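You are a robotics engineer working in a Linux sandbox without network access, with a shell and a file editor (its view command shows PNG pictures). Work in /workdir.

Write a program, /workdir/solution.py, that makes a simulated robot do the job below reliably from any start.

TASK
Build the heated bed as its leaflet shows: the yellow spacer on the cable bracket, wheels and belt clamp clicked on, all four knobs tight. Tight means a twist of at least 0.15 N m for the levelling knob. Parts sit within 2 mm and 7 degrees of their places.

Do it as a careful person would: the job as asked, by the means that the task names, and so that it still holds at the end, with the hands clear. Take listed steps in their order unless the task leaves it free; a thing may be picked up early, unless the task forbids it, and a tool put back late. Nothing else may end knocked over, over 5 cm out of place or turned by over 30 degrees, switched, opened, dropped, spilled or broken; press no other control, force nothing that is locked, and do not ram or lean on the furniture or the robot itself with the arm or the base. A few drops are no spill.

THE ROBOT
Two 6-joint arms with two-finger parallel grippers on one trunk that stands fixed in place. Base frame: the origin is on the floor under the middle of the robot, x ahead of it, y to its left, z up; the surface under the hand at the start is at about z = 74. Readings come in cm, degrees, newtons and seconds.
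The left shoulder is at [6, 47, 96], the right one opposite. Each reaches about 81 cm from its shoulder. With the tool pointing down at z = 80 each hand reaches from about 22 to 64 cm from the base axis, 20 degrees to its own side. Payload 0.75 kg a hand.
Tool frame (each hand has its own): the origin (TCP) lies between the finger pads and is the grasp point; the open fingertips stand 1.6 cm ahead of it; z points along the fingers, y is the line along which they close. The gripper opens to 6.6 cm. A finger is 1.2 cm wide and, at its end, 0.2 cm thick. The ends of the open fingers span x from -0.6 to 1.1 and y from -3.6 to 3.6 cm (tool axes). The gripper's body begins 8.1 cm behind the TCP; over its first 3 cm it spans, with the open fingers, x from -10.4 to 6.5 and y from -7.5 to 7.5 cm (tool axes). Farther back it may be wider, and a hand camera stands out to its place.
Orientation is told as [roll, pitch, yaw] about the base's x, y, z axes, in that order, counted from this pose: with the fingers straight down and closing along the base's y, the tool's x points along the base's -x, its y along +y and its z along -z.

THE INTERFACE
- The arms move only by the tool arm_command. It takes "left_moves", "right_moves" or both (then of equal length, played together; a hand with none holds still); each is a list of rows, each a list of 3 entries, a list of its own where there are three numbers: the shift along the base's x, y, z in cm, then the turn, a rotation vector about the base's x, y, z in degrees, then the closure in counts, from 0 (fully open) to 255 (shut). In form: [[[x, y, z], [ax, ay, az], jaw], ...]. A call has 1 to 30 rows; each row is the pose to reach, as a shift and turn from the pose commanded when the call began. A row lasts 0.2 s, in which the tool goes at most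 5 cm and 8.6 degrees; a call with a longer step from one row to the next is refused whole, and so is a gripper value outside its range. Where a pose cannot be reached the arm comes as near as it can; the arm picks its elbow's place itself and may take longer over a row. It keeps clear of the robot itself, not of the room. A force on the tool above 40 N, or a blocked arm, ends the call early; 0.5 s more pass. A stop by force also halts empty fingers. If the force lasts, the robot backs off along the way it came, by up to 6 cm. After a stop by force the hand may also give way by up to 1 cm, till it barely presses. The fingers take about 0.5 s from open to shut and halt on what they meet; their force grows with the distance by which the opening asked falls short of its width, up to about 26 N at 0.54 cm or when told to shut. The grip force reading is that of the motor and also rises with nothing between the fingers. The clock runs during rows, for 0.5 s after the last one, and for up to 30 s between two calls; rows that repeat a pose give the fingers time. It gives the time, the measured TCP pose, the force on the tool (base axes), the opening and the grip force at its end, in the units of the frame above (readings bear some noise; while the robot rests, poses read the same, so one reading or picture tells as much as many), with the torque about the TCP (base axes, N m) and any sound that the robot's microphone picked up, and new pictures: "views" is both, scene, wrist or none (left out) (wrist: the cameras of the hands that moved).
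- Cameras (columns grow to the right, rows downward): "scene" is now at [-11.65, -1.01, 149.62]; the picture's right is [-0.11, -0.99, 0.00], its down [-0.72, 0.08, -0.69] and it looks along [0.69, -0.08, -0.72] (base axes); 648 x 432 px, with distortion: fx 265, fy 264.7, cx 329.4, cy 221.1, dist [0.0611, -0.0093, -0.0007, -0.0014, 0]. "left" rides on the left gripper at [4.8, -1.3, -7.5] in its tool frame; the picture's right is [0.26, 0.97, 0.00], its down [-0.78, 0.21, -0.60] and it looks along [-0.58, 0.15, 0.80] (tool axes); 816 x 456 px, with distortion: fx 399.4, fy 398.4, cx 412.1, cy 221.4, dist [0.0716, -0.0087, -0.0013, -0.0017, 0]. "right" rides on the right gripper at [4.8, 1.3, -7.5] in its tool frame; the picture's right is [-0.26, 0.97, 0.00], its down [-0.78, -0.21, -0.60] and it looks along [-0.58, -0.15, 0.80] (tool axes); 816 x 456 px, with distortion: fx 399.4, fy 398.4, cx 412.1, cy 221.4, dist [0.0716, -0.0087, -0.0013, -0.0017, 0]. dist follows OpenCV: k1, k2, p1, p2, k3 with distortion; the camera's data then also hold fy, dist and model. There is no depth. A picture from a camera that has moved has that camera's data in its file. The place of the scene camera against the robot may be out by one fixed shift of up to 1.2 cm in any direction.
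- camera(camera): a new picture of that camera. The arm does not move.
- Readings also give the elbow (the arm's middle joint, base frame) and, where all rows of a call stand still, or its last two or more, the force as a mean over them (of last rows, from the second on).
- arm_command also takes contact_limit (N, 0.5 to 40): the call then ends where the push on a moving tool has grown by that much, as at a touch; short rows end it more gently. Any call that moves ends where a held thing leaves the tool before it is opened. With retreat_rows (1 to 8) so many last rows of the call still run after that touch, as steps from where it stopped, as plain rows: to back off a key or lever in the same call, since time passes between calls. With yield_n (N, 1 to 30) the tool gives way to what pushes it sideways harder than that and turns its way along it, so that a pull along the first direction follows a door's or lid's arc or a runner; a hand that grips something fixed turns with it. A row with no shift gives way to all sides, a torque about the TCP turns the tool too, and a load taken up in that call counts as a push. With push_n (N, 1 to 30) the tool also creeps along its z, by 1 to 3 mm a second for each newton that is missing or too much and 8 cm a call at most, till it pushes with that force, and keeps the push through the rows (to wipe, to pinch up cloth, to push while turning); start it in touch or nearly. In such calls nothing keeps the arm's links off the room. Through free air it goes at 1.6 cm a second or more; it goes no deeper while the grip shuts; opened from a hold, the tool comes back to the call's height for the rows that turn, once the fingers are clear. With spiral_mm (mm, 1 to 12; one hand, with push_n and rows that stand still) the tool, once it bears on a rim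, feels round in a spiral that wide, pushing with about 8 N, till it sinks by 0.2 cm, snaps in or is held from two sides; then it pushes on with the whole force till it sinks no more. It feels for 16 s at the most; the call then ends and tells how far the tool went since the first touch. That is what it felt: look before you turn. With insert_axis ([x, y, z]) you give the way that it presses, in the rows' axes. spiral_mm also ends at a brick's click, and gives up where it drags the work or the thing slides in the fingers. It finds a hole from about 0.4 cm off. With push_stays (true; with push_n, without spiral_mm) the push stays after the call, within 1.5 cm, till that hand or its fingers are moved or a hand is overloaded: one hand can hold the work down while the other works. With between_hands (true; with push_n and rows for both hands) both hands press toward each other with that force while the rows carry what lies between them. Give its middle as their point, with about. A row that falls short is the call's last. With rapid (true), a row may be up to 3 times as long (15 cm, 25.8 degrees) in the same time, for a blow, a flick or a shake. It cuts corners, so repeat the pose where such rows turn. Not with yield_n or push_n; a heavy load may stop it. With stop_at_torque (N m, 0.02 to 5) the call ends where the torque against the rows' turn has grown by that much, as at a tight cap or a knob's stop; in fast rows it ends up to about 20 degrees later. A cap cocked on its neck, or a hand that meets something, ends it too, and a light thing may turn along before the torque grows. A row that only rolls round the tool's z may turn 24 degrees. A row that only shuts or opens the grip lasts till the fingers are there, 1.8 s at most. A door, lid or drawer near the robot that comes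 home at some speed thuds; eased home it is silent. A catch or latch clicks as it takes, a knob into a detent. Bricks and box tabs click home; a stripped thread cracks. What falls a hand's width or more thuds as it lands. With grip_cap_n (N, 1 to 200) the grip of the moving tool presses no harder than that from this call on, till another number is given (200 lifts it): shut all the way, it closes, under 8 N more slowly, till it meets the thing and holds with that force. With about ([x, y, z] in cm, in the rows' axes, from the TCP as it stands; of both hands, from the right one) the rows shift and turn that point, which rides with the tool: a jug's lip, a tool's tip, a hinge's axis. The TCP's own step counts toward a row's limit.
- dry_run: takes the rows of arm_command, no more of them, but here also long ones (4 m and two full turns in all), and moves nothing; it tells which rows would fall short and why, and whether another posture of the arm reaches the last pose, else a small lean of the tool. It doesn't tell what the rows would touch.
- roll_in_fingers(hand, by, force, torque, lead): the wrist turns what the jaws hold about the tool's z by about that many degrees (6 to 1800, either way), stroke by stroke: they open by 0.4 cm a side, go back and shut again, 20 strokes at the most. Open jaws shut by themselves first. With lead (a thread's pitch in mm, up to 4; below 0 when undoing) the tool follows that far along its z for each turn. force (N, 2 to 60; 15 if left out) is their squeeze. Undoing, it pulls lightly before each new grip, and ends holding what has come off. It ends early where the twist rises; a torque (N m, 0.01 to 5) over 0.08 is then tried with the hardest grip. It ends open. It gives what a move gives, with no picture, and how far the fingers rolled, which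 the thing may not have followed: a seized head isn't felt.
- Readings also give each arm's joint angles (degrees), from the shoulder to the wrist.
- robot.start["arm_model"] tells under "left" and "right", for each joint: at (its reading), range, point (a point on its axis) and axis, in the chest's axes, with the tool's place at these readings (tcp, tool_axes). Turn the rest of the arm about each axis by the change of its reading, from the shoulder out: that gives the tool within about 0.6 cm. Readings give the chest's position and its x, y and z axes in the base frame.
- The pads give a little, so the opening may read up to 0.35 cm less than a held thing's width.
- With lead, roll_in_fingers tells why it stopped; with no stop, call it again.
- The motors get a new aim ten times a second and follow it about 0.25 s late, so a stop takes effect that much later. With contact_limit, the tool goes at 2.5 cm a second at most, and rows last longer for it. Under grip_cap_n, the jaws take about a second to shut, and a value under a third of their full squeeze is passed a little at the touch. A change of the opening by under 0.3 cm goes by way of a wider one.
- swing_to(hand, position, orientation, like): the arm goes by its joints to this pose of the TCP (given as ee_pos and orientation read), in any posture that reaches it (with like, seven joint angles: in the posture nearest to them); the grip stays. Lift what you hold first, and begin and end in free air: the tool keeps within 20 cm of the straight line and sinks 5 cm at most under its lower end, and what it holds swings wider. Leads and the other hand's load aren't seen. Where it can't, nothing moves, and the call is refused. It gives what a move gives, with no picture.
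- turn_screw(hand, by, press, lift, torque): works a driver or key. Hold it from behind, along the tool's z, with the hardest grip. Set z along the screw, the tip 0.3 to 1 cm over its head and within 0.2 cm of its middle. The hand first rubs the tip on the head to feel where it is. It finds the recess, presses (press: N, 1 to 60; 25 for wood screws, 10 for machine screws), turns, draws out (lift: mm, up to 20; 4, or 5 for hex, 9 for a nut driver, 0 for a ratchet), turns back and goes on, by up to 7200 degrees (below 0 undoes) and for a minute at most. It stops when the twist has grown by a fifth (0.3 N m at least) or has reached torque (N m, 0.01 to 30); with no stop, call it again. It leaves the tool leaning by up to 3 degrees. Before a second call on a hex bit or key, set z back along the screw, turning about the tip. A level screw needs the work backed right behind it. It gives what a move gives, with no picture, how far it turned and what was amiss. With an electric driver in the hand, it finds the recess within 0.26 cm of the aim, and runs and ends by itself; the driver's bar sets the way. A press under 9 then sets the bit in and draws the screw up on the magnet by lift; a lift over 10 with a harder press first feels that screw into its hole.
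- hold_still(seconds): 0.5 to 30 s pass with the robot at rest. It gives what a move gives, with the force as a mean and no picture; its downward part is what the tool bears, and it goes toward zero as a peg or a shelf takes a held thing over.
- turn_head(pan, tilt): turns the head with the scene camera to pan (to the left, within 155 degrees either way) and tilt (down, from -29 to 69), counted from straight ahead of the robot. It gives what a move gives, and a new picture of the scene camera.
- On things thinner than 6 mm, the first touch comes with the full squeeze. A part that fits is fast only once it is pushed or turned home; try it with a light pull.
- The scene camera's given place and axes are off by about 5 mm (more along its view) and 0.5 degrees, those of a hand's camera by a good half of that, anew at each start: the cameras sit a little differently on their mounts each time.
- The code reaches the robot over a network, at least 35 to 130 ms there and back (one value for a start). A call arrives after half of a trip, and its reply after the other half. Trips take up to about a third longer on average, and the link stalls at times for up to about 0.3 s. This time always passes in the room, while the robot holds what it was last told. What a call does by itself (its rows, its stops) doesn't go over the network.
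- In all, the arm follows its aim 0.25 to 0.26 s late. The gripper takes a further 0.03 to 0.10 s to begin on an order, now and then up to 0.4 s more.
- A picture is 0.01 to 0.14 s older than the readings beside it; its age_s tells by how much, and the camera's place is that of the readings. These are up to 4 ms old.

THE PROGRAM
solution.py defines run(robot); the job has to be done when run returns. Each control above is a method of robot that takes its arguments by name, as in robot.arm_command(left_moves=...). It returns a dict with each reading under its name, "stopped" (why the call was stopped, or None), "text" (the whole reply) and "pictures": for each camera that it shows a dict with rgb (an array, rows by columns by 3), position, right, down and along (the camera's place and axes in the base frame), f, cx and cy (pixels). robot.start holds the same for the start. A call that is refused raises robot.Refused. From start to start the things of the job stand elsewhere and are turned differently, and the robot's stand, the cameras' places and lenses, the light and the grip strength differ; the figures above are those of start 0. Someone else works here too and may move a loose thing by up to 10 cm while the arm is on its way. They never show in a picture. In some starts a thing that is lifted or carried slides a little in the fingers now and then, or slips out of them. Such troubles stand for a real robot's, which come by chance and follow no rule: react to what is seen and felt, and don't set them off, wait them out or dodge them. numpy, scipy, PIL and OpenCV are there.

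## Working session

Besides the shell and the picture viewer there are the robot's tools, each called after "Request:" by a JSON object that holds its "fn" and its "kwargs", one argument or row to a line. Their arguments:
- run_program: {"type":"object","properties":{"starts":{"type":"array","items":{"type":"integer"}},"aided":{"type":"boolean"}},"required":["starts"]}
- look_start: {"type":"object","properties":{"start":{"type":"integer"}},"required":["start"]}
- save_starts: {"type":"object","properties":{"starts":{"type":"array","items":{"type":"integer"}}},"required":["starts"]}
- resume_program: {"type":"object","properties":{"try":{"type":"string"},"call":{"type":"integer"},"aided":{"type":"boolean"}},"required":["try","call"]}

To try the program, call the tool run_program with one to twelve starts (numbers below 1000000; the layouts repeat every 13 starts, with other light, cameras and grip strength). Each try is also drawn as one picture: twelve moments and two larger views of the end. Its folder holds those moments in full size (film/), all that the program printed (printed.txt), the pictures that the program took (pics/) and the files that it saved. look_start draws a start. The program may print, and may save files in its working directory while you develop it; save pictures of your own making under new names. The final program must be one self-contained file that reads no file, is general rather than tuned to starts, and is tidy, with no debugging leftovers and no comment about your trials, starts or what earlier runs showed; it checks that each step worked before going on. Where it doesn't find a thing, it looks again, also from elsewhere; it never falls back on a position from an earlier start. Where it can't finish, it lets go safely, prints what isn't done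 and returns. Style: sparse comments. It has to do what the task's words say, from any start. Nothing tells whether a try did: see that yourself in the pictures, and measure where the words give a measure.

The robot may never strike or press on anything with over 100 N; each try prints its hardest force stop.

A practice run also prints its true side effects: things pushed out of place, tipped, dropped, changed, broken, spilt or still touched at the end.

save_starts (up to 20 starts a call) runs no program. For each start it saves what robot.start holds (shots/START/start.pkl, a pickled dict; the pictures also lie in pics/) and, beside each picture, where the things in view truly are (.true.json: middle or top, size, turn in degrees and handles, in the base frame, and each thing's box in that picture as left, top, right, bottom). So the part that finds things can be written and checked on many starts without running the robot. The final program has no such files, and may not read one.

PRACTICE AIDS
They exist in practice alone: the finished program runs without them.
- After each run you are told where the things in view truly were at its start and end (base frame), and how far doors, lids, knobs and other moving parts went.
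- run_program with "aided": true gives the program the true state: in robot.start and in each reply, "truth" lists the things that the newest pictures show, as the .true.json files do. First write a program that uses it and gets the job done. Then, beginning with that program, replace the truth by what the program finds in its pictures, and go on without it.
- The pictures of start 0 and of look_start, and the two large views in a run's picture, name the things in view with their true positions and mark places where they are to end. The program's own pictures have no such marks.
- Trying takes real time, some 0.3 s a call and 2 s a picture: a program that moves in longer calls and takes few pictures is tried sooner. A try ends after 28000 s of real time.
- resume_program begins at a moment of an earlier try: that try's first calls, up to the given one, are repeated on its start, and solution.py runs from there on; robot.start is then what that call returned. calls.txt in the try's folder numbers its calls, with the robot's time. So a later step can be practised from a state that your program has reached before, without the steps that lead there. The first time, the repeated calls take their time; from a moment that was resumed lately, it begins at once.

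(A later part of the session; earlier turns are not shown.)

```bash
cd /workdir && cat src/s5_arm.py src/s4_vision.py
```

```text
# ---------------------------------------------------------------- arms

class Trouble(Exception):
    pass


class Link:
    """The robot, its latest readings, and how many snaps it has heard."""

    def __init__(self, robot):
        self.robot, self.reply, self.snaps = robot, robot.start, 0

    def call(self, name, **arguments):
        try:
            reply = getattr(self.robot, name)(**arguments)
        except self.robot.Refused as refusal:
            raise Trouble(f"{name} was refused: {refusal}") from None
        self.reply = {**self.reply, **reply}
        self.snaps += any(sound in str(reply.get("heard")) for sound in ("snap", "click"))
        return reply


class Arm:
    """Works in true poses: the calibration links them to the motors' readings, the lag model to the commands."""

    FRICTION = np.array([0.22, 0.78, 0.5, 0.1, 0.12, 0.25])
    SOFTNESS = np.array([0, 0.00216, 0.00252, 0.055, 0.0155, 0])
    LOW = TABLE + 3.5
    LOWEST = np.array([-170, -100, 20, -120, 8, -168])
    HIGHEST = np.array([170, 69, 172, 120, 122, 168])

    def __init__(self, link, name):
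        self.link, self.name, self.side = link, name, 1 if name == "right" else -1
        self.stated_mount = inv(self.reading()) @ stated_pose(link.robot.start["pictures"][name])
        self.calibrate(np.zeros(15))
        self.doubt = 0.5
        self.load = self.held = self.pinch = None
        self.way = np.ones(6)
        self.learnt, self.habits = np.zeros((2, 6)), np.zeros((2, 6))
        self.aim = forward(self.side, self.motors() - self.sag(self.motors()))
        if norm(difference(self.aim, pose(R=TOOL_DOWN))[3:]) < 1.0:
            self.aim[:3, :3] = TOOL_DOWN
        self.jaw = 0

    def calibrate(self, values):
        self.calibration = values
        self.offsets, self.base = values[:6], pose(values[12:15])
        self.mount = nudged(self.stated_mount, values[6:12])

    def read(self, key):
        return np.array(self.link.reply[f"{self.name}_{key}"], float)

    def reading(self):
        R = Rotation.from_euler("xyz", self.read("orientation"), degrees=True).as_matrix()
        return pose(self.read("ee_pos"), R @ TOOL_DOWN)

    def motors(self):
        return joints(self.side, self.reading())

    def tool_at(self, q):
        return self.base @ forward(self.side, q + self.offsets)

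    @property
    def tool(self):
        return self.tool_at(self.motors())

    @property
    def width(self):
        return float(self.read("width"))

    @property
    def holding(self):
        return bool(self.load) and self.width > 0.6 * self.pinch.width

    def solve(self, T):
        q = joints(self.side, inv(self.base) @ T) - self.offsets
        q[5] = wrap(q[5])
        return q

    def reaches(self, T, limit=REACH):
        q = self.solve(T)
        return (stretch(self.side, inv(self.base) @ T) < limit
                and bool(np.all((q > self.LOWEST) & (q < self.HIGHEST))))

    def posed(self, point, roll=0.0, lean=0.0):
        """Tool at the point, leaning away from the shoulder, rolled from where the camera is on the near side."""
        return pose(point, rot_z(heading(point - shoulder(self.side))) @ rot_y(-lean) @ rot_z(roll) @ TOOL_DOWN)

    def sag(self, q):
        T, points, axes = chain(self.side, q)
        weights = np.where(np.arange(6)[:, None] < 3, points[3], T[:3, 3])
        levers = (axes * np.cross(weights - points, -UP)).sum(axis=1)
        return levers * [0, 0.026, 0.025, 0.035, 0.016, 0]

    def lag(self, q, way):
        """How far the joints stay from their command while they slide this way."""
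        return self.sag(q) - self.FRICTION * way + self.learnt[(way > 0).astype(int), np.arange(6)]

    def rows(self, commands):
        """Joint commands as poses that are no further apart than a row may go."""
        last, poses = joints(self.side, self.aim), []
        for q in commands:
            step = difference(forward(self.side, q), forward(self.side, last))
            count = int(max(norm(step[:3]) / 4.3, norm(step[3:]) / 7.8)) + 1
            poses += [forward(self.side, last + (q - last) * (k + 1) / count) for k in range(count)]
            last = q
        return poses

    def relative(self, poses):
        steps = [difference(T, self.aim) for T in poses]
        return [[step[:3].tolist(), step[3:].tolist(), int(self.jaw)] for step in steps]

    def play(self, poses, **options):
        """Runs one call; returns whether it ended at the torque asked for. Any other stop is trouble."""
        reply = self.link.call("arm_command", **{f"{self.name}_moves": self.relative(poses)}, **options)
        self.aim = poses[-1]
        stopped = reply["stopped"] or ("out of reach" in reply["text"] and "a pose was out of reach")
        if stopped:
            q = self.motors()
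            self.aim = forward(self.side, q - self.sag(q))
            if not ("stop_at_torque" in options and "torque" in stopped):
                raise Trouble(f"the {self.name} arm stopped: {stopped}")
        return bool(stopped)

    def send(self, commands):
        poses = self.rows(commands)
        for k in range(0, len(poses), 28):
            self.play(poses[k:k + 28])

    def roll(self, angle, step, **options):
        """Turns the wrist alone; clockwise, seen from above, for a positive angle."""
        count = max(1, int(np.ceil(abs(angle) / step)))
        return self.play([self.aim @ flat(0, 0, 0, angle * (k + 1) / count) for k in range(count)], **options)

    def push(self, shift, step):
        """Shifts the command, which the tool follows as far as nothing holds it."""
        count = int(norm(shift) / step) + 1
        poses = [shifted(self.aim, shift * (k + 1) / count) for k in range(count)]
        self.send([joints(self.side, T) for T in poses + poses[-1:]])

    def line(self, start, end, step):
        """Joint poses on a straight line; the wrist rolls evenly."""
        A, B = self.tool_at(start), self.tool_at(end)
        count = int(max(norm(B[:3, 3] - A[:3, 3]) / step, np.abs(end - start)[3:].max() / 7.0)) + 1
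        path = []
        for s in np.arange(1, count + 1) / count:
            axis = unit(A[:3, 2] * (1 - s) + B[:3, 2] * s)
            q = self.solve(pose(A[:3, 3] * (1 - s) + B[:3, 3] * s, onto(A[:3, 2], axis) @ A[:3, :3]))
            q[5] = start[5] * (1 - s) + end[5] * s
            path.append(q)
        return path

    def plan(self, targets, step):
        """Commands that take the tool through the targets, and the way each joint slides last."""
        last, way = self.motors(), self.way.copy()
        turned, commands = last.copy(), []
        for target in targets:
            end = self.solve(target)
            for q in self.line(last, end, step):
                way = np.where((q - turned) * way < -0.12, -way, way)
                turned = np.where((q - turned) * way > 0, q, turned)
                commands.append(q - self.lag(q, way))
            last = end
        return commands, way

    def move(self, *targets, step=3.5, rest=1, free=True):
        commands, self.way = self.plan(targets, step)
        before = self.motors()
        self.send(commands + commands[-1:] * rest)
        error = self.motors() - self.solve(targets[-1])
        slid = free * (np.abs(self.motors() - before) > 2.0)
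        self.learnt[(self.way > 0).astype(int), np.arange(6)] += 0.3 * np.clip(error, -0.5, 0.5) * slid

    def lift(self, height):
        self.move(shifted(self.tool, height * UP), step=1.0, rest=0, free=False)

    def land(self, T, trim, shaken, sink=0.0, rise=2.5):
        """Comes down on T, always in the same manner, so that friction acts alike each time.

        Near the table, where the elbow would hardly move, the stroke slants outward. The shaken joints, which
        the stroke doesn't move, are first slid into place from one side.
        """
        q = self.solve(T)
        low = T[2, 3] < self.LOW
        back = UP - 0.22 * low * unit((T[:3, 3] - shoulder(self.side)) * [1, 1, 0])
        self.way = np.array([1.0, 1, -1 if low else 1, 1, -1, 1])
        end = forward(self.side, q + trim - self.lag(q, self.way * [0, 1, 1, 1, 1, 1]))
        heights = [*np.arange(rise, 0.2 - sink, -0.5), -sink]
        top, *stroke = [joints(self.side, shifted(end, z * back)) for z in heights]
        shake = 1.4 * shaken * np.array([1, 0, 0, 1, 0, 1])
        before = [top, top - shake, top - shake, top - shake / 2, top, top] if shake.any() else [top] * 3
        self.send(before + stroke + stroke[-1:])

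    def correction(self, T, point, tolerance):
        """How many tolerances a point of the tool is off, and the change of the fewest joints that mends that."""
        _, points, axes = chain(self.side, self.motors() + self.offsets)
        miss = difference(self.tool @ pose(point), T @ pose(point)) / tolerance
        rates = np.c_[np.radians(np.cross(axes, apply(self.tool, point) - points)), axes].T / tolerance[:, None]
        for more in ([], [3], [5], [3, 5], [0, 3, 5]):
            used, change = [1, 2, 4, *more], np.zeros(6)
            normal = rates[:, used].T @ rates[:, used] + 0.3 * np.eye(len(used))
            change[used] = np.linalg.solve(normal, -rates[:, used].T @ miss)
            if norm(miss + rates @ change) < 0.7:
                break
        return norm(miss), change

    def settle(self, T, point, tolerance, tries=5, trim=None, landed=False):
        """Lands on T until the point is within the tolerance; returns the joints' trim, to be given next time."""
        fresh, habit = trim is None, self.habits[int(T[2, 3] < self.LOW)]
        shaken, trim = np.array([0, 0, 0, 1, 0, 1]) * (not landed), habit.copy() if fresh else trim
        for attempt in range(tries):
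            if attempt or not landed:
                self.land(T, trim, shaken)
            miss, change = self.correction(T, point, np.asarray(tolerance))
            if fresh and not attempt:
                habit += 0.4 * np.clip(change, -0.4, 0.4) * [0, 1, 1, 0, 1, 0]
            say('   land', difference(self.tool @ pose(point), T @ pose(point)), round(miss, 1), change)
            if miss < 1 or attempt == tries - 1:
                break
            shaken, trim = change != 0, trim + (0.8 if attempt < 2 else 0.5) * change
        return trim

    def steady(self):
        """After a landing, raises the command to where friction holds nothing, so that the tool won't creep."""
        self.send([joints(self.side, self.aim) - self.FRICTION * [0, 1, 1, 0, 0, 0]])

    def press(self, start, force):
        """Bears straight down with about this force on what the tool touches under the joint command start."""
        T, points, axes = chain(self.side, self.motors())
        give = self.SOFTNESS * (axes * np.cross(T[:3, 3] - points, -UP)).sum(axis=1)
        now = joints(self.side, self.aim)
        self.send([now + (start + force * give - now) * s for s in (0.25, 0.5, 0.75, 1, 1, 1)])

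    def set_jaw(self, width):
        self.jaw = int(round(255 * np.clip(1 - width / OPEN, 0, 1)))

    def grip(self, width):
        self.set_jaw(width)
        self.play([self.aim] * 3)

    def allowed(self, T):
        """Whether the arm can come down to T without meeting the robot itself."""
        path = [shifted(T, max(2.0, CRUISE - T[2, 3]) * UP), T]
        commands = self.line(self.motors(), self.solve(path[0]), 12.0)[1::3] + [self.solve(P) for P in path]
        poses = [forward(self.side, q - self.sag(q)) for q in commands]
        return "fall short" not in self.link.call("dry_run", **{f"{self.name}_moves": self.relative(poses)})["text"]

    def travel(self, T):
        """Goes to T over everything that lies on the table."""
        ends = [self.tool, T]
        far = norm((ends[0] - T)[:2, 3]) > 1.0 or norm(difference(*ends)[3:]) > 10
        self.move(*[shifted(P, (CRUISE - P[2, 3]) * UP) for P in ends if far and P[2, 3] < CRUISE], T)

    def look(self):
        picture = self.link.call("camera", camera=self.name)["pictures"][self.name]
        if self.load:
            self.load.T = self.tool @ self.held
        return View(picture, self.tool @ self.mount, [(finger_shape(self.width), self.tool, self.doubt)])

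    def viewing(self, point, distance, roll=0.0, lean=0.0, above=0.15):
        """A reachable tool pose from which the camera sees the point ahead of the fingers."""
        sight = self.mount[:3, 3] + distance * unit(self.mount[:3, 2] - above * self.mount[:3, 1])
        for more in range(0, 60, 3):
            T = self.posed(np.asarray(point, float), roll, lean + more)
            T = shifted(T, -T[:3, :3] @ sight)
            if self.reaches(T):
                return T
        return None


# ---------------------------------------------------------------- pictures

class View:
    """An undistorted picture, the camera's pose, and the solids known to stand in its way."""

    def __init__(self, picture, camera=None, screens=()):
        rgb = np.asarray(picture["rgb"])[:, :, :3].astype(np.float32) / 255
        self.K = np.array([[picture["f"], 0, picture["cx"]],
                           [0, picture.get("fy", picture["f"]), picture["cy"]], [0, 0, 1]])
        self.size = rgb.shape[1], rgb.shape[0]
        dist = np.asarray(picture.get("dist", np.zeros(5)), float)
        u, v = cv2.initUndistortRectifyMap(self.K, dist, None, self.K, self.size, cv2.CV_32FC1)
        self.rgb = np.clip(cv2.remap(rgb, u, v, cv2.INTER_CUBIC, borderMode=cv2.BORDER_REPLICATE), 0, 1)
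        self.valid = (u > 2) & (v > 2) & (u < self.size[0] - 3) & (v < self.size[1] - 3)
        self.lab = cv2.GaussianBlur(cv2.cvtColor(self.rgb, cv2.COLOR_RGB2Lab), (0, 0), 0.7)
        self.camera = stated_pose(picture) if camera is None else camera
        self.screens = list(screens)
        self.slopes, self.tints, self.outlines = {}, {}, False

    @property
    def eye(self):
        return self.camera[:3, 3]

    def local(self, points):
        return (points - self.eye) @ self.camera[:3, :3]

    def project(self, points):
        p = self.local(np.asarray(points, float))
        return p[..., :2] / np.maximum(p[..., 2:], 0.5) * self.K[[0, 1], [0, 1]] + self.K[:2, 2]

    def cast(self, pixels, z):
        """Where the rays through these pixels meet the level z."""
        p = (np.asarray(pixels, float) - self.K[:2, 2]) / self.K[[0, 1], [0, 1]]
        rays = np.concatenate([p, np.ones_like(p[..., :1])], axis=-1) @ self.camera[:3, :3].T
        return self.eye + rays * (z - self.eye[2]) / np.minimum(rays[..., 2:], -1e-3)

    def within(self, pixels):
        u, v = np.moveaxis(np.rint(pixels).astype(int), -1, 0)
        inside = (u >= 0) & (v >= 0) & (u < self.size[0]) & (v < self.size[1])
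        return inside & self.valid[v * inside, u * inside]

    def shows(self, points, others=()):
        points = np.atleast_2d(np.asarray(points, float))
        clear = self.within(self.project(points)) & (self.local(points)[:, 2] > 1)
        for shape, T, margin in [*self.screens, *others]:
            back = inv(T)
            clear[clear] = ~hidden(apply(back, self.eye), apply(back, points[clear]), shape.solids, margin)
        return clear

    def chroma(self):
        """Hue and saturation as a complex number for each pixel, with the colour cast taken out."""
        if None not in self.tints:
            rgb = cv2.GaussianBlur(self.rgb, (0, 0), 0.7)
            some = rgb[::4, ::4].reshape(-1, 3)
            grey = some[(np.ptp(some, axis=1) < 0.22 * some.max(axis=1)) & (some.max(axis=1) > 0.25)]
            if len(grey) > 200:
                rgb = rgb * np.median(grey.mean(axis=1, keepdims=True) / grey, axis=0)
            self.tints[None] = rgb @ np.exp(2j * np.pi / 3 * np.arange(3)).astype(np.complex64) / (rgb.max(axis=2) + 0.08)
        return self.tints[None]

    def tint(self, colour):
        """How much each pixel has of the colour, from 0 to 1."""
        if colour not in self.tints:
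            share = self.chroma() * np.complex64(np.exp(-1j * np.radians(colour[0])) / colour[1])
            self.tints[colour] = np.clip(1.6 * (share.real - 1.5 * np.abs(share.imag)) - 0.2, 0, 1)
        return self.tints[colour]

    def tinted(self, shape):
        """The view in which a coloured shape is matched by its outline alone."""
        if shape.colour is None:
            return self
        view = copy.copy(self)
        view.lab, view.slopes, view.outlines = self.tint(shape.colour)[..., None] * np.float32([30, 0, 0]), {}, True
        return view

    def slope(self, blur):
        """Colour gradients, scaled so that a step gives about its height."""
        if blur not in self.slopes:
            soft = cv2.GaussianBlur(self.lab, (0, 0), blur) * float(1.25 * np.hypot(blur, 1.0))
            self.slopes[blur] = np.stack([cv2.Sobel(soft, cv2.CV_32F, 1, 0, ksize=1),
                                          cv2.Sobel(soft, cv2.CV_32F, 0, 1, ksize=1)], axis=2)
        return self.slopes[blur]


def stated_pose(picture):
    axes = np.array([picture["right"], picture["down"], picture["along"]], float).T
    u, _, vt = np.linalg.svd(axes)
    return pose(picture["position"], u @ vt)


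def sample(image, pixels):
    pixels = pixels.astype(np.float32)
    return cv2.remap(image, pixels[..., 0], pixels[..., 1], cv2.INTER_LINEAR, borderMode=cv2.BORDER_REPLICATE)


def edges_in(view, shape, T, others=(), fine=True):
    """The shape's visible samples: rows of its table, points, pixels, normals and lighter sides."""
    eye = apply(inv(T), view.eye)
    rows = shape.seen_from(eye)
    index = np.flatnonzero(fine | (rows[:, 7] == 0))
    index = index[view.shows(apply(T, rows[index, :3]), others)]
    index = index[~hidden(eye, rows[index, :3], shape.solids, -0.02)]
    points = apply(T, rows[index, :3])
    pixels = view.project(points)
    along = view.project(points + 0.01 * rows[index, 3:6] @ T[:3, :3].T) - pixels
    normals = unit(np.c_[along[:, 1], -along[:, 0]])
    light = rows[index, 6]
    if not view.outlines:
        return index, points, pixels, normals, light
    ahead, behind = (hidden(eye, apply(inv(T), view.cast(pixels + step * normals, T[2, 3] - 4)), shape.solids, 0)
                     for step in (1.5, -1.5))
    return [column[ahead != behind] for column in (index, points, pixels, normals, ahead * 2.0 - 1)]


def strength(change, light):
    """How well a colour change across an edge fits it, from 0 to 1."""
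    height = np.where(light == 0, norm(change, axis=-1), np.maximum(change[..., 0] * light, 0))
    return height ** 2 / (height ** 2 + 4.0 ** 2), height


def edge_peaks(view, pixels, normals, light, span):
    """Offsets along each normal at which the picture has an edge, and how clear each one is."""
    steps = np.arange(-span - 1, span + 1.01, 0.5)
    line = pixels[:, None] + steps[None, :, None] * normals[:, None]
    side = normals[:, None, ::-1] * [1, -1]
    profile = sum(sample(view.lab, line + k * side) for k in (-1.5, 0, 1.5)) / 3
    clear, height = strength(3.0 * (profile[:, 2:] - profile[:, :-2]), light[:, None])
    before, here, after = height[:, :-2], height[:, 1:-1], height[:, 2:]
    peak = (here > before) & (here >= after) & (here > 1.2)
    offsets = steps[2:-2] + 0.25 * (before - after) / np.minimum(before - 2 * here + after, -1e-6) * peak
    return offsets, peak * clear[:, 1:-1] * np.sqrt(here / np.maximum(height.max(axis=1, keepdims=True), 1e-6))


def nearest_peak(offsets, clear, expected, width):
    score = clear * np.exp(-0.5 * ((offsets - expected[:, None]) / width) ** 2)
    best = score.argmax(axis=1)
    rows = np.arange(len(best))
    return offsets[rows, best], score[rows, best]


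def pixel_rates(view, points, normals, pivot):
    """Pixels moved along the normals per cm of shift and per degree of turn about the pivot."""
    p = view.local(points)
    n = normals * view.K[[0, 1], [0, 1]] / p[:, 2:]
    push = np.c_[n, -(n * p[:, :2]).sum(axis=1) / p[:, 2]] @ view.camera[:3, :3].T
    return np.c_[push, np.radians(np.cross(points - pivot, push))]


def belief(shift, angle, axes=None):
    """Information matrix of a pose known to within these spreads along and about the axes."""
    frame = np.kron(np.eye(2), np.eye(3) if axes is None else axes)
    spread = np.r_[np.broadcast_to(shift, 3), np.broadcast_to(angle, 3)]
    return frame @ np.diag(spread ** -2.0) @ frame.T


class Fit:
    """A fitted pose, the share of the visible edges that match, and what the picture adds to the prior."""

    def __init__(self, T, match=0.0, count=0, information=np.zeros((6, 6))):
        self.T, self.match, self.count, self.information = T, match, count, information


def fit(view, shape, T, prior, mean=None, spans=(6, 3, 2, 2), others=()):
    """Moves the shape from T until its edges lie on those of the picture."""
    mean = T if mean is None else mean
    for span in spans:
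        _, points, pixels, normals, light = edges_in(view, shape, T, others, fine=span <= 3)
        if len(points) < 8:
            return Fit(T)
        offsets, clear = edge_peaks(view, pixels, normals, light, span + 1)
        rates = pixel_rates(view, points, normals, T[:3, 3])
        away, delta = difference(T, mean), np.zeros(6)
        for width in span * np.array([0.8, 0.6, 0.5, 0.4, 0.4]):
            found, weight = nearest_peak(offsets, clear, rates @ delta, width)
            scale = 1 / (0.15 * span) ** 2 / (1 + weight.sum() / 12)
            information = scale * (rates.T * weight) @ rates
            delta = np.linalg.solve(information + prior, scale * (rates.T * weight) @ found - prior @ away)
        T = nudged(T, delta)
    return Fit(T, float(weight.mean()), len(points), information)


def sweep(view, shape, starts, shifts, blur, others=(), fine=False, most=160):
    """Scores every start pose under every shift; returns (score, pose) of each start's best, best first."""
    slope, best = view.slope(blur), []
    for T in starts:
        _, points, _, normals, light = edges_in(view, shape, T, others, fine)
        if len(points) < 8:
            continue
        some = np.linspace(0, len(points) - 1, min(most, len(points))).astype(int)
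        pixels = view.project(points[some][None] + shifts[:, None])
        inside = view.within(pixels)
        u, v = np.moveaxis(np.rint(pixels).astype(int), -1, 0) * inside
        g, n = slope[v, u], normals[some].astype(np.float32)
        across = g[:, :, 0] * n[:, :1] + g[:, :, 1] * n[:, 1:]
        along = norm(g[:, :, 0] * n[:, 1:] - g[:, :, 1] * n[:, :1], axis=-1)
        height = np.maximum(strength(across, light[some])[1] - along, 0)
        score = (inside * height / (height + 10.0)).mean(axis=1)
        best.append((float(score.max()), shifted(T, shifts[score.argmax()])))
    return sorted(best, key=lambda item: -item[0])


def grid(radius, step, axes=np.eye(3)[:2]):
    ticks = np.arange(-int(radius / step), int(radius / step) + 1) * step
    flat_grid = np.array(list(itertools.product(ticks, ticks)))
    return flat_grid[norm(flat_grid, axis=1) <= radius + 1e-6] @ axes


def search(view, shape, starts, shifts, blur, prior, mean=None, others=()):
    """The best fit from the first start pose or from the best place of a sweep."""
    rough = view.tinted(shape)
    swept = [T for _, T in sweep(rough, shape, starts, shifts, blur, others)[:1]]
    tries = [(starts[0], (3, 2, 2))] + [(T, (2.5 * blur + 3, 4, 3, 2, 2)) for T in starts[:1] + swept]
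    best = max((fit(rough, shape, T, prior, mean, spans, others) for T, spans in tries), key=lambda found: found.match)
    if rough is not view and best.count:
        sharp = fit(view, shape, best.T, prior, mean, (2, 1.5, 1.5), others)
        best.T, best.count = sharp.T, sharp.count
    return best
```

```bash
cd /workdir && cat src/s7_world.py src/s3_parts.py
```

```text
# ---------------------------------------------------------------- the table

CELL, MAP_CORNER, MAP_SIZE = 0.2, np.array([10.0, -65.0]), (400, 650)
TRAIL = 24.0


def cells(points):
    index = np.rint((np.asarray(points)[..., :2] - MAP_CORNER) / CELL).astype(np.int32)
    return np.clip(index, 0, np.array(MAP_SIZE, np.int32) - 1)


def on_map(layer, points):
    index = cells(points)
    return layer[index[..., 0], index[..., 1]]


def grown(layer, margin):
    size = 2 * int(round(margin / CELL)) + 1
    return cv2.dilate(layer, cv2.getStructuringElement(cv2.MORPH_ELLIPSE, (size, size)))


def bridged(layer, margin):
    return 1 - grown(1 - grown(layer, margin), margin)


def relief(things):
    """The height of the things over each cell of the table, 0 where there is none."""
    heights = np.zeros(MAP_SIZE, np.float32)
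    solids = [apply(thing.T, corners) for thing in things for corners in thing.shape.corners]
    for corners in sorted(solids, key=lambda c: c[:, 2].max()):
        cv2.fillConvexPoly(heights, cv2.convexHull(cells(corners)[:, ::-1].copy()), float(corners[:, 2].max()))
    return heights


class Thing:
    def __init__(self, kind, T, shape=None):
        self.kind, self.T, self.shape = kind, T, shape or kind.shape

    @property
    def middle(self):
        return apply(self.T, self.kind.middle)


class Room:
    """Tells how well a gripper fits between the things."""

    MARGINS = (0.2, 0.5, 1.0)

    def __init__(self, heights):
        self.layers = [grown(heights, margin) for margin in self.MARGINS]

    def space(self, points):
        """0 where the points would hit something, up to 3 where they stay well clear."""
        return sum(bool(np.all(points[:, 2] > on_map(layer, points) + 0.08)) for layer in self.layers)


class Grip:
    """A way to take a thing; hold is the tool's pose in the thing's frame."""

    def __init__(self, arm, thing, pinch, facing, lean, skew):
        self.arm, self.thing, self.pinch, self.lean, self.skew = arm, thing, pinch, lean, skew
        self.hold, self.cost = pinch.hold(facing + skew, lean), abs(lean) + abs(skew) / 2

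    @property
    def tool(self):
        return self.thing.T @ self.hold


class Seat:
    """A part's place on the bed, and how far above it the part first meets its peg."""

    def __init__(self, name, kind, T, entry):
        self.name, self.kind, self.T, self.entry = name, kind, T, entry
        self.part, self.fast = None, False
        self.turned, self.idle_twists = 0.0, [0.12]

    def turns(self):
        period = self.kind.period or 15
        return [self.T @ flat(0, 0, 0, yaw) for yaw in range(0, 360, period)]


def leaflet_steps():
    def on_screw(name, kind, k, z):
        return Seat(name, kind, flat(*SCREWS[k], z), SCREW_TOP - z)

    return [
        [on_screw("the bracket", BRACKET, 0, PLATE_TOP)],
        [on_screw("the yellow spacer", SHORT_SPACER, 0, DECK - SHORT_SPACER.height)]
        + [on_screw(f"orange spacer {k}", TALL_SPACER, k, PLATE_TOP) for k in (1, 2, 3)],
        [Seat("the carriage", CARRIAGE, flat(0, 0, DECK), SCREW_TOP - DECK)],
        [Seat(f"wheel {k + 1}", WHEEL, flat(*STUDS[k], DECK + STUD_SHOULDER), STUD_TOP - STUD_SHOULDER)
         for k in range(4)],
        [Seat("the belt clamp", CLAMP, flat(0, 0, DECK + CARRIAGE_TOP), PIN_TOP - CARRIAGE_TOP)],
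        [on_screw(f"knob {k + 1}", KNOB, k, DECK + CARRIAGE_TOP) for k in range(4)],
    ]


# ---------------------------------------------------------------- finding things

def map_points(z):
    return np.dstack([*(MAP_CORNER[:, None, None] + CELL * np.indices(MAP_SIZE)), np.full(MAP_SIZE, z)])


def shadow(view, things):
    """The cells of the table that the things hide from the view."""
    layer = np.zeros(MAP_SIZE, np.uint8)
    for thing in things:
        for corners in thing.shape.corners:
            outline = cells(view.cast(view.project(apply(thing.T, corners)), TABLE))
            cv2.fillConvexPoly(layer, cv2.convexHull(outline[:, ::-1].copy()), 1)
    return layer


def hull_of(layer):
    return cv2.fillConvexPoly(np.zeros_like(layer), cv2.convexHull(cv2.findNonZero(layer)), 1)


def depth_in(layer):
    return cv2.distanceTransform(np.uint8(layer), cv2.DIST_L2, 5) * CELL


class Chart:
    """What the head camera tells of the table: where it is bare, and how high the other things on it may be."""

    def __init__(self, view, bed):
        self.view = view
        pixels = view.project(map_points(TABLE))
        rough = sample(norm(view.slope(1.0), axis=3).sum(axis=2), pixels) > 4.5
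        smooth = np.uint8(depth_in(~rough & view.within(pixels)) > 0.3)
        count, labels = cv2.connectedComponents(smooth, connectivity=4)
        plate = shadow(view, [bed])
        votes = np.bincount(labels[(grown(plate, 3.0) > grown(plate, 1.5)) & (smooth > 0)], minlength=count)
        table = np.uint8(votes[labels] > 0.06 * votes.sum())
        lab = sample(view.lab, pixels)
        alike = norm((lab - np.median(lab[table > 0], axis=0)) / [12, 4, 4], axis=2) < 1
        x, y, width, height = cv2.boundingRect(table)
        table[y:y + height, x:x + width] |= (smooth & alike)[y:y + height, x:x + width]
        self.seen_bare = grown(table, 0.5)
        self.table = hull_of(self.seen_bare)
        self.wood = np.uint8(sample(view.tint(WOOD), pixels) > 0.4)
        self.explain([bed])

    def explain(self, things):
        """Takes the known things off the chart. Under the carriage there may be the table or the wooden rest."""
        table = self.table
        level = shadow(self.view, [thing for thing in things if thing.kind is not CARRIAGE])
        carriage = shadow(self.view, [thing for thing in things if thing.kind is CARRIAGE])
        wood = self.wood & ~grown(level, 0.8)
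        self.bare = bridged(self.seen_bare | grown(level, 1.4), 0.4) & table & ~wood
        self.maybe_bare = self.bare | (grown(carriage, 1.4) & table & ~wood)
        self.low = bridged(self.maybe_bare | (grown(np.uint8(depth_in(wood | carriage) > 1.6), 3.6) & table), 1.0)
        depth = depth_in((self.low | wood) == 0) * (map_points(0)[..., 0] > 45)
        self.heights = np.float32(TABLE + 1.8 * depth) * grown(np.uint8(depth > 4.5), 3.6)
        self.area = grown(table, 4.0) * (self.heights == 0)


def patches(view, kind):
    """The middle and the size, in pixels, of each patch that has about the colour of such a part."""
    if kind.shape.colour:
        mask = view.tint(kind.shape.colour) > 0.5
    else:
        light = np.uint8(2.5 * view.lab[..., 0])
        around = cv2.medianBlur(light, 71).astype(np.float32)
        mask = (light < 0.62 * around) | (light > np.maximum(2.2 * around, around + 60))
    for outline in cv2.findContours(np.uint8(mask), cv2.RETR_CCOMP, cv2.CHAIN_APPROX_NONE)[0]:
        moments = cv2.moments(cv2.convexHull(outline))
        if moments["m00"] > 30:
            yield np.array([moments["m10"], moments["m01"]]) / moments["m00"], moments["m00"]


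def colour_share(view, thing, others):
    """How much of the thing, where the view shows it, has its colour."""
    inner = np.vstack([(corners + 1.5 * corners.mean(axis=0)) / 2.5 for corners in thing.shape.corners])
    inner = apply(thing.T, inner)
    inner = inner[view.shows(inner, others)]
    return float(np.mean(sample(view.tint(thing.shape.colour), view.project(inner)[None]) > 0.4)) if len(inner) else 0.0


def carriage_guesses(view, area):
    """Poses at which the view shows a cross of one colour, shaped like the carriage, among other colours."""
    spots = map_points(TABLE + 1.5)
    pixels = view.project(spots)
    lab = sample(view.lab, pixels) / np.float32([12, 3, 3])
    lab[~view.within(pixels)] = 1e3
    inside = [(r, r, 0) for r in np.linspace(4, 8.3, 6)] + [(3.6, 0, 0), (0, 3.6, 0)]
    outside = [(r + d, r - d, 0) for r in np.linspace(6.2, 8.6, 4) for d in (-1.7, 1.7)] + [(7, 0, 0), (0, 7, 0)]
    spots = spots[::3, ::3][(area * view.within(pixels))[::3, ::3] > 0]
    own = on_map(cv2.blur(lab, (21, 21)), spots)[:, None]

    def alike(points, yaw):
        colours = on_map(lab, spots[:, None] + points @ rot_z(yaw).T)
        return np.exp(-np.square(colours - own).sum(axis=2)).mean(axis=1)

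    arms = np.reshape([alike(inside, yaw) - alike(outside, yaw) for yaw in range(0, 360, 5)], (4, 18, -1))
    scores, guesses = (arms.mean(axis=0) + arms.min(axis=0)) / 2, []
    for k in np.argsort(-scores.max(axis=0))[:300]:
        if scores[:, k].max() > 0.25 and all(norm((spots[k] - T[:3, 3])[:2]) > 4 for T in guesses):
            guesses.append(flat(*spots[k, :2], TABLE + 1, 5 * scores[:, k].argmax()))
            say('   guess', spots[k], scores[:, k].max())
    return guesses[:3]


def footprint(*things):
    return np.uint8(relief(things) > 0)


def trailed(T, screw, shifts):
    """Rows of x, y and yaw at which the plate ends when one screw is pulled straight by each of the shifts."""
    pin = apply(T, (*screw, 0))[:2]
    tail = T[:2, 3] - pin
    before = np.radians(wrap(heading(tail) - np.degrees(np.arctan2(-shifts[:, 1], -shifts[:, 0]))))
    swing = 2 * np.arctan(np.tan(before / 2) * np.exp(-norm(shifts, axis=1) / TRAIL)) - before
    middle = complex(*pin) + shifts @ [1, 1j] + complex(*tail) * np.exp(1j * swing)
    return np.c_[middle.real, middle.imag, yaw_of(T) + np.degrees(swing)]


# ---------------------------------------------------------------- the kit and the gripper

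PLATE_HALF, PLATE_TOP, DECK, SCREW_TOP = 11.75, 0.3, 2.1, 3.6
SCREWS = np.array([(-8.5, 8.5), (8.5, 8.5), (8.5, -8.5), (-8.5, -8.5)])
STUDS = np.array([(-3.1, 4.0), (3.1, 4.0), (3.1, -4.0), (-3.1, -4.0)])
CARRIAGE_TOP, STUD_SHOULDER, STUD_TOP, PIN_TOP = 0.4, 1.1, 2.1, 1.1
FINGERTIP, PAD_MIDDLE, OPEN = 1.6, 0.35, 6.6
WOOD, REST_TOP = (33, 0.35), 1.8


def plate_shape():
    """Its y axis points to the edge with the connector, which stands beside the first screw."""
    shape = Shape()
    shape.slab(rectangle(-PLATE_HALF, PLATE_HALF, -PLATE_HALF, PLATE_HALF), PLATE_TOP, 64)
    for screw in SCREWS:
        shape.rod(screw, 0.195, PLATE_TOP + 0.1, SCREW_TOP - 0.1, 12)
    connector = rectangle(-6.6, -5.0, 9.12, 10.12)
    shape.box(connector, PLATE_TOP, 0.92, 4, fine=True)
    shape.block(connector, 0.92, 1.12)
    lanes = np.linspace(7.084, -7.042, 25)
    for k, y in enumerate(lanes):
        for sign in (1, -1):
            shape.line((-9.8, y - 0.15 * sign, PLATE_TOP), (9.8, y - 0.15 * sign, PLATE_TOP), 12,
                       light=sign, fine=True)
        if k < 24:
            end = (-1) ** k
            shape.line((10.5 * end, lanes[k + 1], PLATE_TOP), (10.5 * end, y, PLATE_TOP), 3, light=end, fine=True)
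            shape.line((10.2 * end, lanes[k + 1], PLATE_TOP), (10.2 * end, y, PLATE_TOP), 1, light=-end, fine=True)
    return shape


def carriage_shape():
    """The two pins stand on its y axis."""
    shape = Shape()
    arm = rounded((4.798, 3.104), SCREWS[1], 1.196, (3.893, 5.598))
    mirrors = np.sign(SCREWS)
    shape.block(np.vstack([arm[[0, -1]] * mirror for mirror in mirrors]), 0, CARRIAGE_TOP)
    for mirror, screw, stud in zip(mirrors, SCREWS, STUDS):
        shape.block(arm * mirror, 0, CARRIAGE_TOP)
        shape.loop(arm[:2] * mirror, CARRIAGE_TOP, 12, closed=False)
        shape.loop(arm[1:-1] * mirror, CARRIAGE_TOP, 1, closed=False)
        shape.loop(arm[-2:] * mirror, CARRIAGE_TOP, 12, closed=False)
        shape.ring(screw, 0.25, CARRIAGE_TOP, 8, fine=True)
        shape.box(circle(stud, 0.52, 6, 30), CARRIAGE_TOP, STUD_SHOULDER, 2, fine=True)
        shape.rod(stud, 0.25, STUD_SHOULDER, STUD_TOP - 0.2, 4, fine=True)
        shape.ring(stud, 0.15, STUD_TOP, 6, fine=True)
    for sign in (1, -1):
        shape.loop(arm[0] * [[sign, 1], [sign, -1]], CARRIAGE_TOP, 20, closed=False)
        shape.loop(arm[-1] * [[1, sign], [-1, sign]], CARRIAGE_TOP, 24, closed=False)
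        shape.rod((0, 1.1 * sign), 0.15, CARRIAGE_TOP, PIN_TOP - 0.1, 3, fine=True)
        shape.ring((0, 1.1 * sign), 0.1, PIN_TOP, 5, fine=True)
    return shape


def bracket_shape():
    """Its origin is the hole; mounted, its axes are those of the plate."""
    shape = Shape((-141, 0.48))
    outline = np.vstack([rounded((1.4, 2.1), np.zeros(2), 1.0, (4.0, 0.1)), (4.0, 2.1)])
    shape.block(outline, 0, 0.3)
    shape.block(rectangle(1.6, 3.8, 2.1, 4.8), 0, 0.3)
    for z in (0, 0.3):
        shape.loop(outline[:2], z, 6, closed=False)
        shape.loop(outline[1:-2], z, 1, closed=False)
        shape.loop(outline[-3:], z, 7, closed=False)
        shape.line((2.0, 4.8, z), (3.4, 4.8, z), 3)
    shape.ring((0, 0), 0.225, 0.3, 10, fine=True)
    shape.loop(rectangle(1.86, 3.55, 0.55, 1.64), 0.3, 4)
    for x in (1.6, 3.4):
        shape.box(rectangle(x, x + 0.4, 2.2, 4.8), 0, 1.4, 3)
    return shape


def spacer_shape(height, colour):
    shape = Shape(colour)
    shape.rod((0, 0), 0.785, 0, height, 7)
    shape.ring((0, 0), 0.78, 0.04, 28)
    shape.ring((0, 0), 0.785, height - 0.01, 28)
    shape.ring((0, 0), 0.225, height - 0.01, 12, fine=True, light=-1)
    return shape


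def wheel_shape():
    shape = Shape()
    shape.rod((0, 0), 1.19, 0.21, 0.79, 3)
    shape.block(circle((0, 0), 0.98, 20), 0, 1.0)
    for radius, z in ((0.98, 0), (1.19, 0.21), (1.19, 0.79), (0.98, 1.0)):
        shape.ring((0, 0), radius, z, 24, fine=radius < 1)
    shape.ring((0, 0), 0.757, 1.0, 32, light=1)
    shape.ring((0, 0), 0.29, 1.0, 12, fine=True, light=-1)
    return shape


def clamp_shape():
    shape = Shape((122, 0.33))
    shape.box(rectangle(-0.7, 0.7, -1.8, 1.8), 0, 0.8, 5)
    for x in (-0.7, 0.13):
        shape.box(rectangle(x, x + 0.57, -1.8, 1.8), 0.8, 1.4, 5)
    return shape


def knob_shape():
    shape = Shape((3, 0.6))
    lobes = circle((0, 0), 2.25 + 0.13 * np.cos(np.arange(48) * np.pi / 2), 48)
    shape.loop(lobes, 1.4, 2)
    shape.loop(lobes, 0.3, 1)
    for first in (0, 4):
        shape.block(lobes[(np.arange(48) + 1 - first) % 8 < 3], 0.3, 1.4)
    shape.block(circle((0, 0), 0.9, 12), 0, 0.3)
    shape.ring((0, 0), 0.395, 1.4, 16, fine=True)
    shape.ring((0, 0), 0.235, 1.4, 12, fine=True, light=-1)
    return shape


def screw_shape():
    shape = Shape()
    shape.rod((0, 0), 0.195, PLATE_TOP, SCREW_TOP, 12)
    return shape


def finger_shape(width):
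    wedge = ([(x, y, FINGERTIP) for x in (-0.08, 0.82) for y in (0, 0.2)]
             + [(x, y, -3.6) for x in (-2.05, 2.0) for y in (0.5, 2.2)])
    root = [(x, y, z) for x, z in ((2, -3.5), (-2.05, -3.5), (2.85, -4.5), (3.2, -5.5), (3, -6.8), (-3.3, -6.8))
            for y in (0.5 if x < 0 else 0.75, 2.3)]
    shape = Shape()
    for sign in (1, -1):
        for points in (wedge, root):
            shape.solid([(x, sign * (y + width / 2), z) for x, y, z in points])
    return shape


def gripper_points(closed, opened):
    """Points on the fingers as they go from one opening to the other, and on the gripper's body."""
    fingers = [(0.37 + u * (0.45 + back * (0.23 if u > 0 else 0.38)), sign * y, FINGERTIP - back)
               for back in np.r_[np.arange(0, 3, 0.3), np.arange(3, 8.5, 0.7)]
               for u in np.linspace(-1, 1, 5) for sign in (1, -1)
               for y in np.linspace(closed / 2, opened / 2 + min(0.2 + 0.39 * back, 2.3), 6)]
    body = [(x, y, z) for x in np.linspace(-10.4, 6.5, 22) for y in np.linspace(-7.5, 7.5, 20)
            for z in (-8.1, -9.5, -11, -13) if z == -8.1 or x in (-10.4, 6.5) or abs(y) == 7.5]
    camera = [(x, y, -7.0) for x in (3.5, 4.5, 5.5, 6.5) for y in np.linspace(-3.5, 3.5, 9)]
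    return np.array(fingers + body + camera)


class Pinch:
    """Where a part is gripped, in its own frame.

    The fingertips come to the point, the tool faces one of the headings, and the part lies at pad on the tool's x.
    """

    def __init__(self, width, headings, point=(0, 0, 0.45), pad=PAD_MIDDLE):
        self.width, self.headings, self.point, self.pad = width, headings, np.array(point, float), pad

    def hold(self, facing, lean):
        """The tool's pose in the part's frame."""
        R = rot_z(facing) @ rot_y(-lean) @ TOOL_DOWN
        rise = 0.4 * np.cos(np.radians(lean)) + 0.35 * abs(np.sin(np.radians(lean)))
        return pose(self.point + rise * UP - R @ [self.pad, 0, FINGERTIP - 0.4], R)

    def opening(self, skew=0):
        return min(OPEN, self.width + 1.8 + abs(skew) / 30)


class Kind:
    """A sort of part. It looks the same after a turn by the period (0: any turn).

    It is mounted with its first pinch, by a tool that leans by no more than the given angle.
    """

    def __init__(self, name, shape, period, lean, *pinches):
        self.name, self.shape, self.period, self.lean, self.pinches = name, shape, period, lean, pinches
        self.corners = np.vstack(shape.corners)
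        self.height = self.corners[:, 2].max()
        self.middle = (self.corners.min(axis=0) + self.corners.max(axis=0)) / 2
        self.radius = norm((self.corners - self.middle)[:, :2], axis=1).max()


PLATE = plate_shape()
ALL_ROUND = range(0, 360, 15)
BRACKET = Kind("bracket", bracket_shape(), 360, 25,
               Pinch(2.2, (90, 270), (2.7, 3.3, 0.45)), Pinch(2.6, (0, 180), (1.8, 3.5, 0.5)))
SHORT_SPACER = Kind("yellow spacer", spacer_shape(1.5, (47, 0.6)), 0, 15, Pinch(1.6, ALL_ROUND))
TALL_SPACER = Kind("orange spacer", spacer_shape(1.8, (16, 0.6)), 0, 15, Pinch(1.6, ALL_ROUND))
CARRIAGE = Kind("carriage", carriage_shape(), 180, 10, Pinch(2.5, (0, 180), (0, 0, CARRIAGE_TOP + 0.15)))
WHEEL = Kind("wheel", wheel_shape(), 0, 15, Pinch(2.35, ALL_ROUND, (0, 0, 0.35)))
CLAMP = Kind("belt clamp", clamp_shape(), 180, 15, Pinch(1.4, (90, 270)), Pinch(3.6, (0, 180)))
KNOB = Kind("knob", knob_shape(), 30, 0, Pinch(4.65, range(15, 360, 30), pad=0.05))
SCREW = Kind("screw", screw_shape(), 0, 20, Pinch(0.4, ALL_ROUND, (0, 0, SCREW_TOP - 0.7)))
KINDS = (BRACKET, SHORT_SPACER, TALL_SPACER, CARRIAGE, WHEEL, CLAMP, KNOB)
```

```bash
cd /workdir && cat src/s1_geom.py | head -140; cat src/s6_calib.py; cat dev/harness.py dev/w.py dev/build.sh dev/ed.py
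```

```text
"""Assembles the heated bed: bracket, spacers, carriage, wheels, belt clamp, knobs.

Units are cm and degrees. Poses are 4x4 matrices in the base frame.
"""
import copy
import itertools

import cv2
import numpy as np
from scipy.optimize import least_squares
from scipy.spatial import ConvexHull
from scipy.spatial.transform import Rotation

# ---------------------------------------------------------------- geometry

UP = np.array([0.0, 0.0, 1.0])
TOOL_DOWN = np.diag([-1.0, 1.0, -1.0])
norm = np.linalg.norm
inv = np.linalg.inv


def turn(vector):
    return cv2.Rodrigues(np.radians(np.asarray(vector, float)))[0]


def turn_of(R):
    return Rotation.from_matrix(R).as_rotvec(degrees=True)


def rot_y(angle):
    c, s = np.cos(np.radians(angle)), np.sin(np.radians(angle))
    return np.array([[c, 0, s], [0, 1, 0], [-s, 0, c]])


def rot_z(angle):
    c, s = np.cos(np.radians(angle)), np.sin(np.radians(angle))
    return np.array([[c, -s, 0], [s, c, 0], [0, 0, 1]])


def pose(position=(0, 0, 0), R=None):
    T = np.eye(4)
    T[:3, 3] = position
    if R is not None:
        T[:3, :3] = R
    return T


def flat(x, y, z, yaw=0.0):
    return pose((x, y, z), rot_z(yaw))


def apply(T, points):
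    return np.asarray(points, float) @ T[:3, :3].T + T[:3, 3]


def shifted(T, shift):
    return pose(T[:3, 3] + shift, T[:3, :3])


def nudged(T, delta):
    """T shifted by delta[:3] and turned about its own origin by delta[3:]."""
    return pose(T[:3, 3] + delta[:3], turn(delta[3:]) @ T[:3, :3])


def difference(A, B):
    return np.r_[A[:3, 3] - B[:3, 3], turn_of(A[:3, :3] @ B[:3, :3].T)]


def heading(v):
    return float(np.degrees(np.arctan2(v[1], v[0])))


def yaw_of(T):
    return heading(T[:3, 0])


def tilt_of(T):
    return float(np.degrees(np.arccos(np.clip(T[2, 2], -1, 1))))


def wrap(angle, period=360.0):
    return (angle + period / 2) % period - period / 2


def unit(v):
    return v / np.maximum(norm(v, axis=-1, keepdims=True), 1e-9)


def onto(a, b):
    """The least rotation that takes direction a to direction b."""
    axis = np.cross(a, b)
    return turn(unit(axis) * np.degrees(np.arctan2(norm(axis), a @ b)))


# ---------------------------------------------------------------- kinematics

UPPER_ARM, FOREARM, HAND, ELBOW_OFFSET = 30.59, 30.0, 19.975, 11.22
REACH = 59.6
TABLE, CRUISE = 74.0, 83.0


def shoulder(side):
    """side is 1 for the right arm and -1 for the left one."""
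    return np.array([6.0, -47.0 * side, 96.0])


def chain(side, q):
    """Tool pose, and a point on each joint's axis with that axis."""
    base = shoulder(side)
    A = rot_z(side * q[0])
    elbow = base + (A @ rot_y(q[1] + ELBOW_OFFSET))[:, 2] * UPPER_ARM
    B = A @ rot_y(q[1] + q[2])
    wrist = elbow + B[:, 2] * FOREARM
    C = B @ rot_z(side * q[3])
    R = C @ rot_y(q[4]) @ rot_z(side * q[5])
    points = np.array([base, base, elbow, wrist, wrist, wrist])
    axes = np.array([side * UP, A[:, 1], A[:, 1], side * B[:, 2], C[:, 1], side * R[:, 2]])
    return pose(wrist + R[:, 2] * HAND, R), points, axes


def forward(side, q):
    return chain(side, q)[0]


def stretch(side, T):
    return norm(T[:3, 3] - T[:3, 2] * HAND - shoulder(side))


def joints(side, T):
    w = T[:3, 3] - T[:3, 2] * HAND - shoulder(side)
    d = np.clip(norm(w), 1.0, UPPER_ARM + FOREARM - 1e-3)
    bend = np.degrees(np.arccos((d * d - UPPER_ARM ** 2 - FOREARM ** 2) / (2 * UPPER_ARM * FOREARM)))
    rise = np.degrees(np.arccos(w[2] / norm(w))
                      - np.arccos((d * d + UPPER_ARM ** 2 - FOREARM ** 2) / (2 * UPPER_ARM * d)))
    W = (rot_z(heading(w)) @ rot_y(rise + bend)).T @ T[:3, :3]
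    return np.array([side * heading(w), rise - ELBOW_OFFSET, bend + ELBOW_OFFSET, side * heading(W[:, 2]),
                     np.degrees(np.arccos(W[2, 2])), side * heading([-W[2, 0], W[2, 1]])])


# ---------------------------------------------------------------- calibration

CALIBRATION_SPREAD = np.r_[1.5, 0.4, 0.4, 3, 3, 3, [0.4] * 3, [0.4] * 3, 0.3, 0.3, 0.15]


def plate_in_scene(view):
    starts = [flat(x, y, TABLE, yaw) for x in (30, 42, 54) for y in (-12, 0, 12) for yaw in range(0, 90, 6)]
    found = sweep(view, PLATE, starts, grid(8.5, 0.7), 2.0, most=64)
    return fit(view, PLATE, found[0][1], belief([3, 3, 0.5], [0.5, 0.5, 10]), spans=(5, 4, 4)) if found else Fit(None)


def by_connector(view, T):
    """The plate's pose turned by quarters until the white connector is in its place, or None."""
    top = [(x, y, 0.95) for x in np.linspace(-6.35, -5.25, 6) for y in (9.35, 9.62, 9.9)]
    beside = [(x, y, PLATE_TOP) for x in (-4.0, -3.4, -2.8) for y in (9.0, 10.2)]
    for yaw in range(0, 360, 90):
        P = T @ flat(0, 0, 0, yaw)
        points = apply(P, top + beside)
        light = sample(view.lab[..., 0], view.project(points)[None])[0]
        contrast = np.percentile(light[:len(top)], 30) - np.median(light[len(top):])
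        if view.shows(points).all() and contrast > 16:
            return P
    return None


def fit_plate(view, tool, guess, spread):
    """The plate near the guess, seen from a hand whose wrist may be off by the spread, in degrees."""
    wrist = tool @ pose((0, 0, -HAND))
    tilts = grid(spread, 2.0, np.eye(2))
    starts = [wrist @ pose(R=turn([*tilt, roll])) @ inv(wrist) @ guess
              for tilt in tilts for roll in np.linspace(-0.8, 0.8, 3 + 2 * (spread > 4)) * spread]
    prior, best = belief(1 + spread / 4, 1 + spread / 2), Fit(guess)
    for _, T in sweep(view, PLATE, starts, grid(1.6, 0.32), 3.0, most=80)[:8]:
        found = fit(view, PLATE, T, prior, guess, (8, 5, 4, 3, 2, 2, 1.5))
        best = max(best, found, key=lambda item: item.match)
        if best.match > 0.6:
            break
    return best


def solve_calibration(arms, sights, plate):
    """Joint offsets, camera mounts and base shifts that bring all sights of the plate together."""
    def residuals(x):
        T = nudged(plate, np.r_[x[0], x[1], 0, 0, 0, x[2]])
        errors = [x[:3] / 3]
        for k, arm in enumerate(arms):
            arm.calibrate(x[3 + 15 * k:18 + 15 * k])
            errors.append(arm.calibration / CALIBRATION_SPREAD)
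        for arm, q, seen, weight in sights:
            errors.append(weight @ difference(inv(arm.tool_at(q) @ arm.mount) @ T, seen))
        return np.concatenate(errors)

    start = np.concatenate([np.zeros(3)] + [arm.calibration for arm in arms])
    x = least_squares(residuals, start, loss="soft_l1", f_scale=1.5, max_nfev=25).x
    errors = norm(residuals(x)[len(x):].reshape(-1, 6), axis=1)
    return nudged(plate, np.r_[x[0], x[1], 0, 0, 0, x[2]]), errors


def sight_of(arm, view, found):
    spread = inv(found.information + belief(2, 5)) + np.diag(np.square([0.02] * 3 + [0.08] * 3))
    frame = np.kron(np.eye(2), view.camera[:3, :3].T)
    weight = np.linalg.cholesky(inv(frame @ spread @ frame.T)).T
    return arm, arm.motors(), inv(view.camera) @ found.T, weight


# ---- dev harness
_run=run
import pickle,time,json
np.set_printoptions(suppress=True,precision=2,linewidth=200)
LOG=[]
def say(*a): print(f'[{len(LOG)}]',*a,file=open('out.txt','a'))
class Logged:
    def __init__(s,robot): s.r=robot;s.start=robot.start;s.Refused=robot.Refused
    def __getattr__(s,name):
        def f(**kw):
            r=getattr(s.r,name)(**kw)
            LOG.append(dict(name=name,kw=kw,r={k:v for k,v in r.items() if k!='pictures'},pics={c:{k:v for k,v in p.items() if k!='rgb'} for c,p in r.get('pictures',{}).items()}))
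            if r.get('stopped'): say('STOPPED',name,str(r['stopped'])[:110])
            for c,p in r.get('pictures',{}).items(): cv2.imwrite(f'p{len(LOG)-1:03d}_{c}.png',p['rgb'][:,:,::-1])
            return r
        return f
_look=Arm.look
def _look2(self):
    v=_look(self);LOG[-1].update(camera=v.camera,tool=self.tool,calibration=self.calibration.copy(),mount=self.mount);return v
Arm.look=_look2
def save(): pickle.dump(LOG,open('log.pkl','wb'))
def extra(reply):
    return ' | '.join(l for l in reply['text'].split('\n') if not l.startswith(('left_','right_','chest','head pan','t:','left joints','right joints')))
def truth_of(link,name): return [t for t in link.reply.get('truth',[]) if name in t['name']]
def state(arm,tag,T=None):
    say(tag,'t',arm.link.reply['t'],'tool',arm.tool[:3,3],'' if T is None else f'err {difference(arm.tool,T)}','F',arm.read('force'),'T',arm.read('wrist_torque'),'w',arm.width,extra(arm.link.reply))
def run(robot):
    pickle.dump(robot.start,open('start.pkl','wb'))
    try: main(Logged(robot))
    finally: save()
_search=search
def search(view,shape,starts,shifts,blur,prior,mean=None,others=()):
    f=_search(view,shape,starts,shifts,blur,prior,mean,others)
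    if hasattr(view,'n'): LOG[view.n].setdefault('fits',[]).append((f.T,f.match,f.count)+tuple(a.astype(np.float32) for a in edges_in(view,shape,f.T,others)[2:4]))
    return f
def _look3(self):
    v=_look2(self);v.n=len(LOG)-1;return v
Arm.look=_look3
def main(robot): _run(robot)
#!/bin/bash
cd /workdir; cat src/s*.py dev/harness.py $(for f in "$@"; do echo dev/$f.py; done) > solution.py; python3 -m py_compile solution.py
def sub(f,a,b,all=False):
    import glob
    p=glob.glob(f'/workdir/src/{f}*.py')[0];s=open(p).read();assert a in s,(p,a);assert all or s.count(a)==1,('ambiguous',a);open(p,'w').write(s.replace(a,b))
def between(f,a,b,new):
    import glob
    p=glob.glob(f'/workdir/src/{f}*.py')[0];s=open(p).read();i=s.index(a);j=s.index(b,i) if b else len(s);open(p,'w').write(s[:i]+new+s[j:])
```

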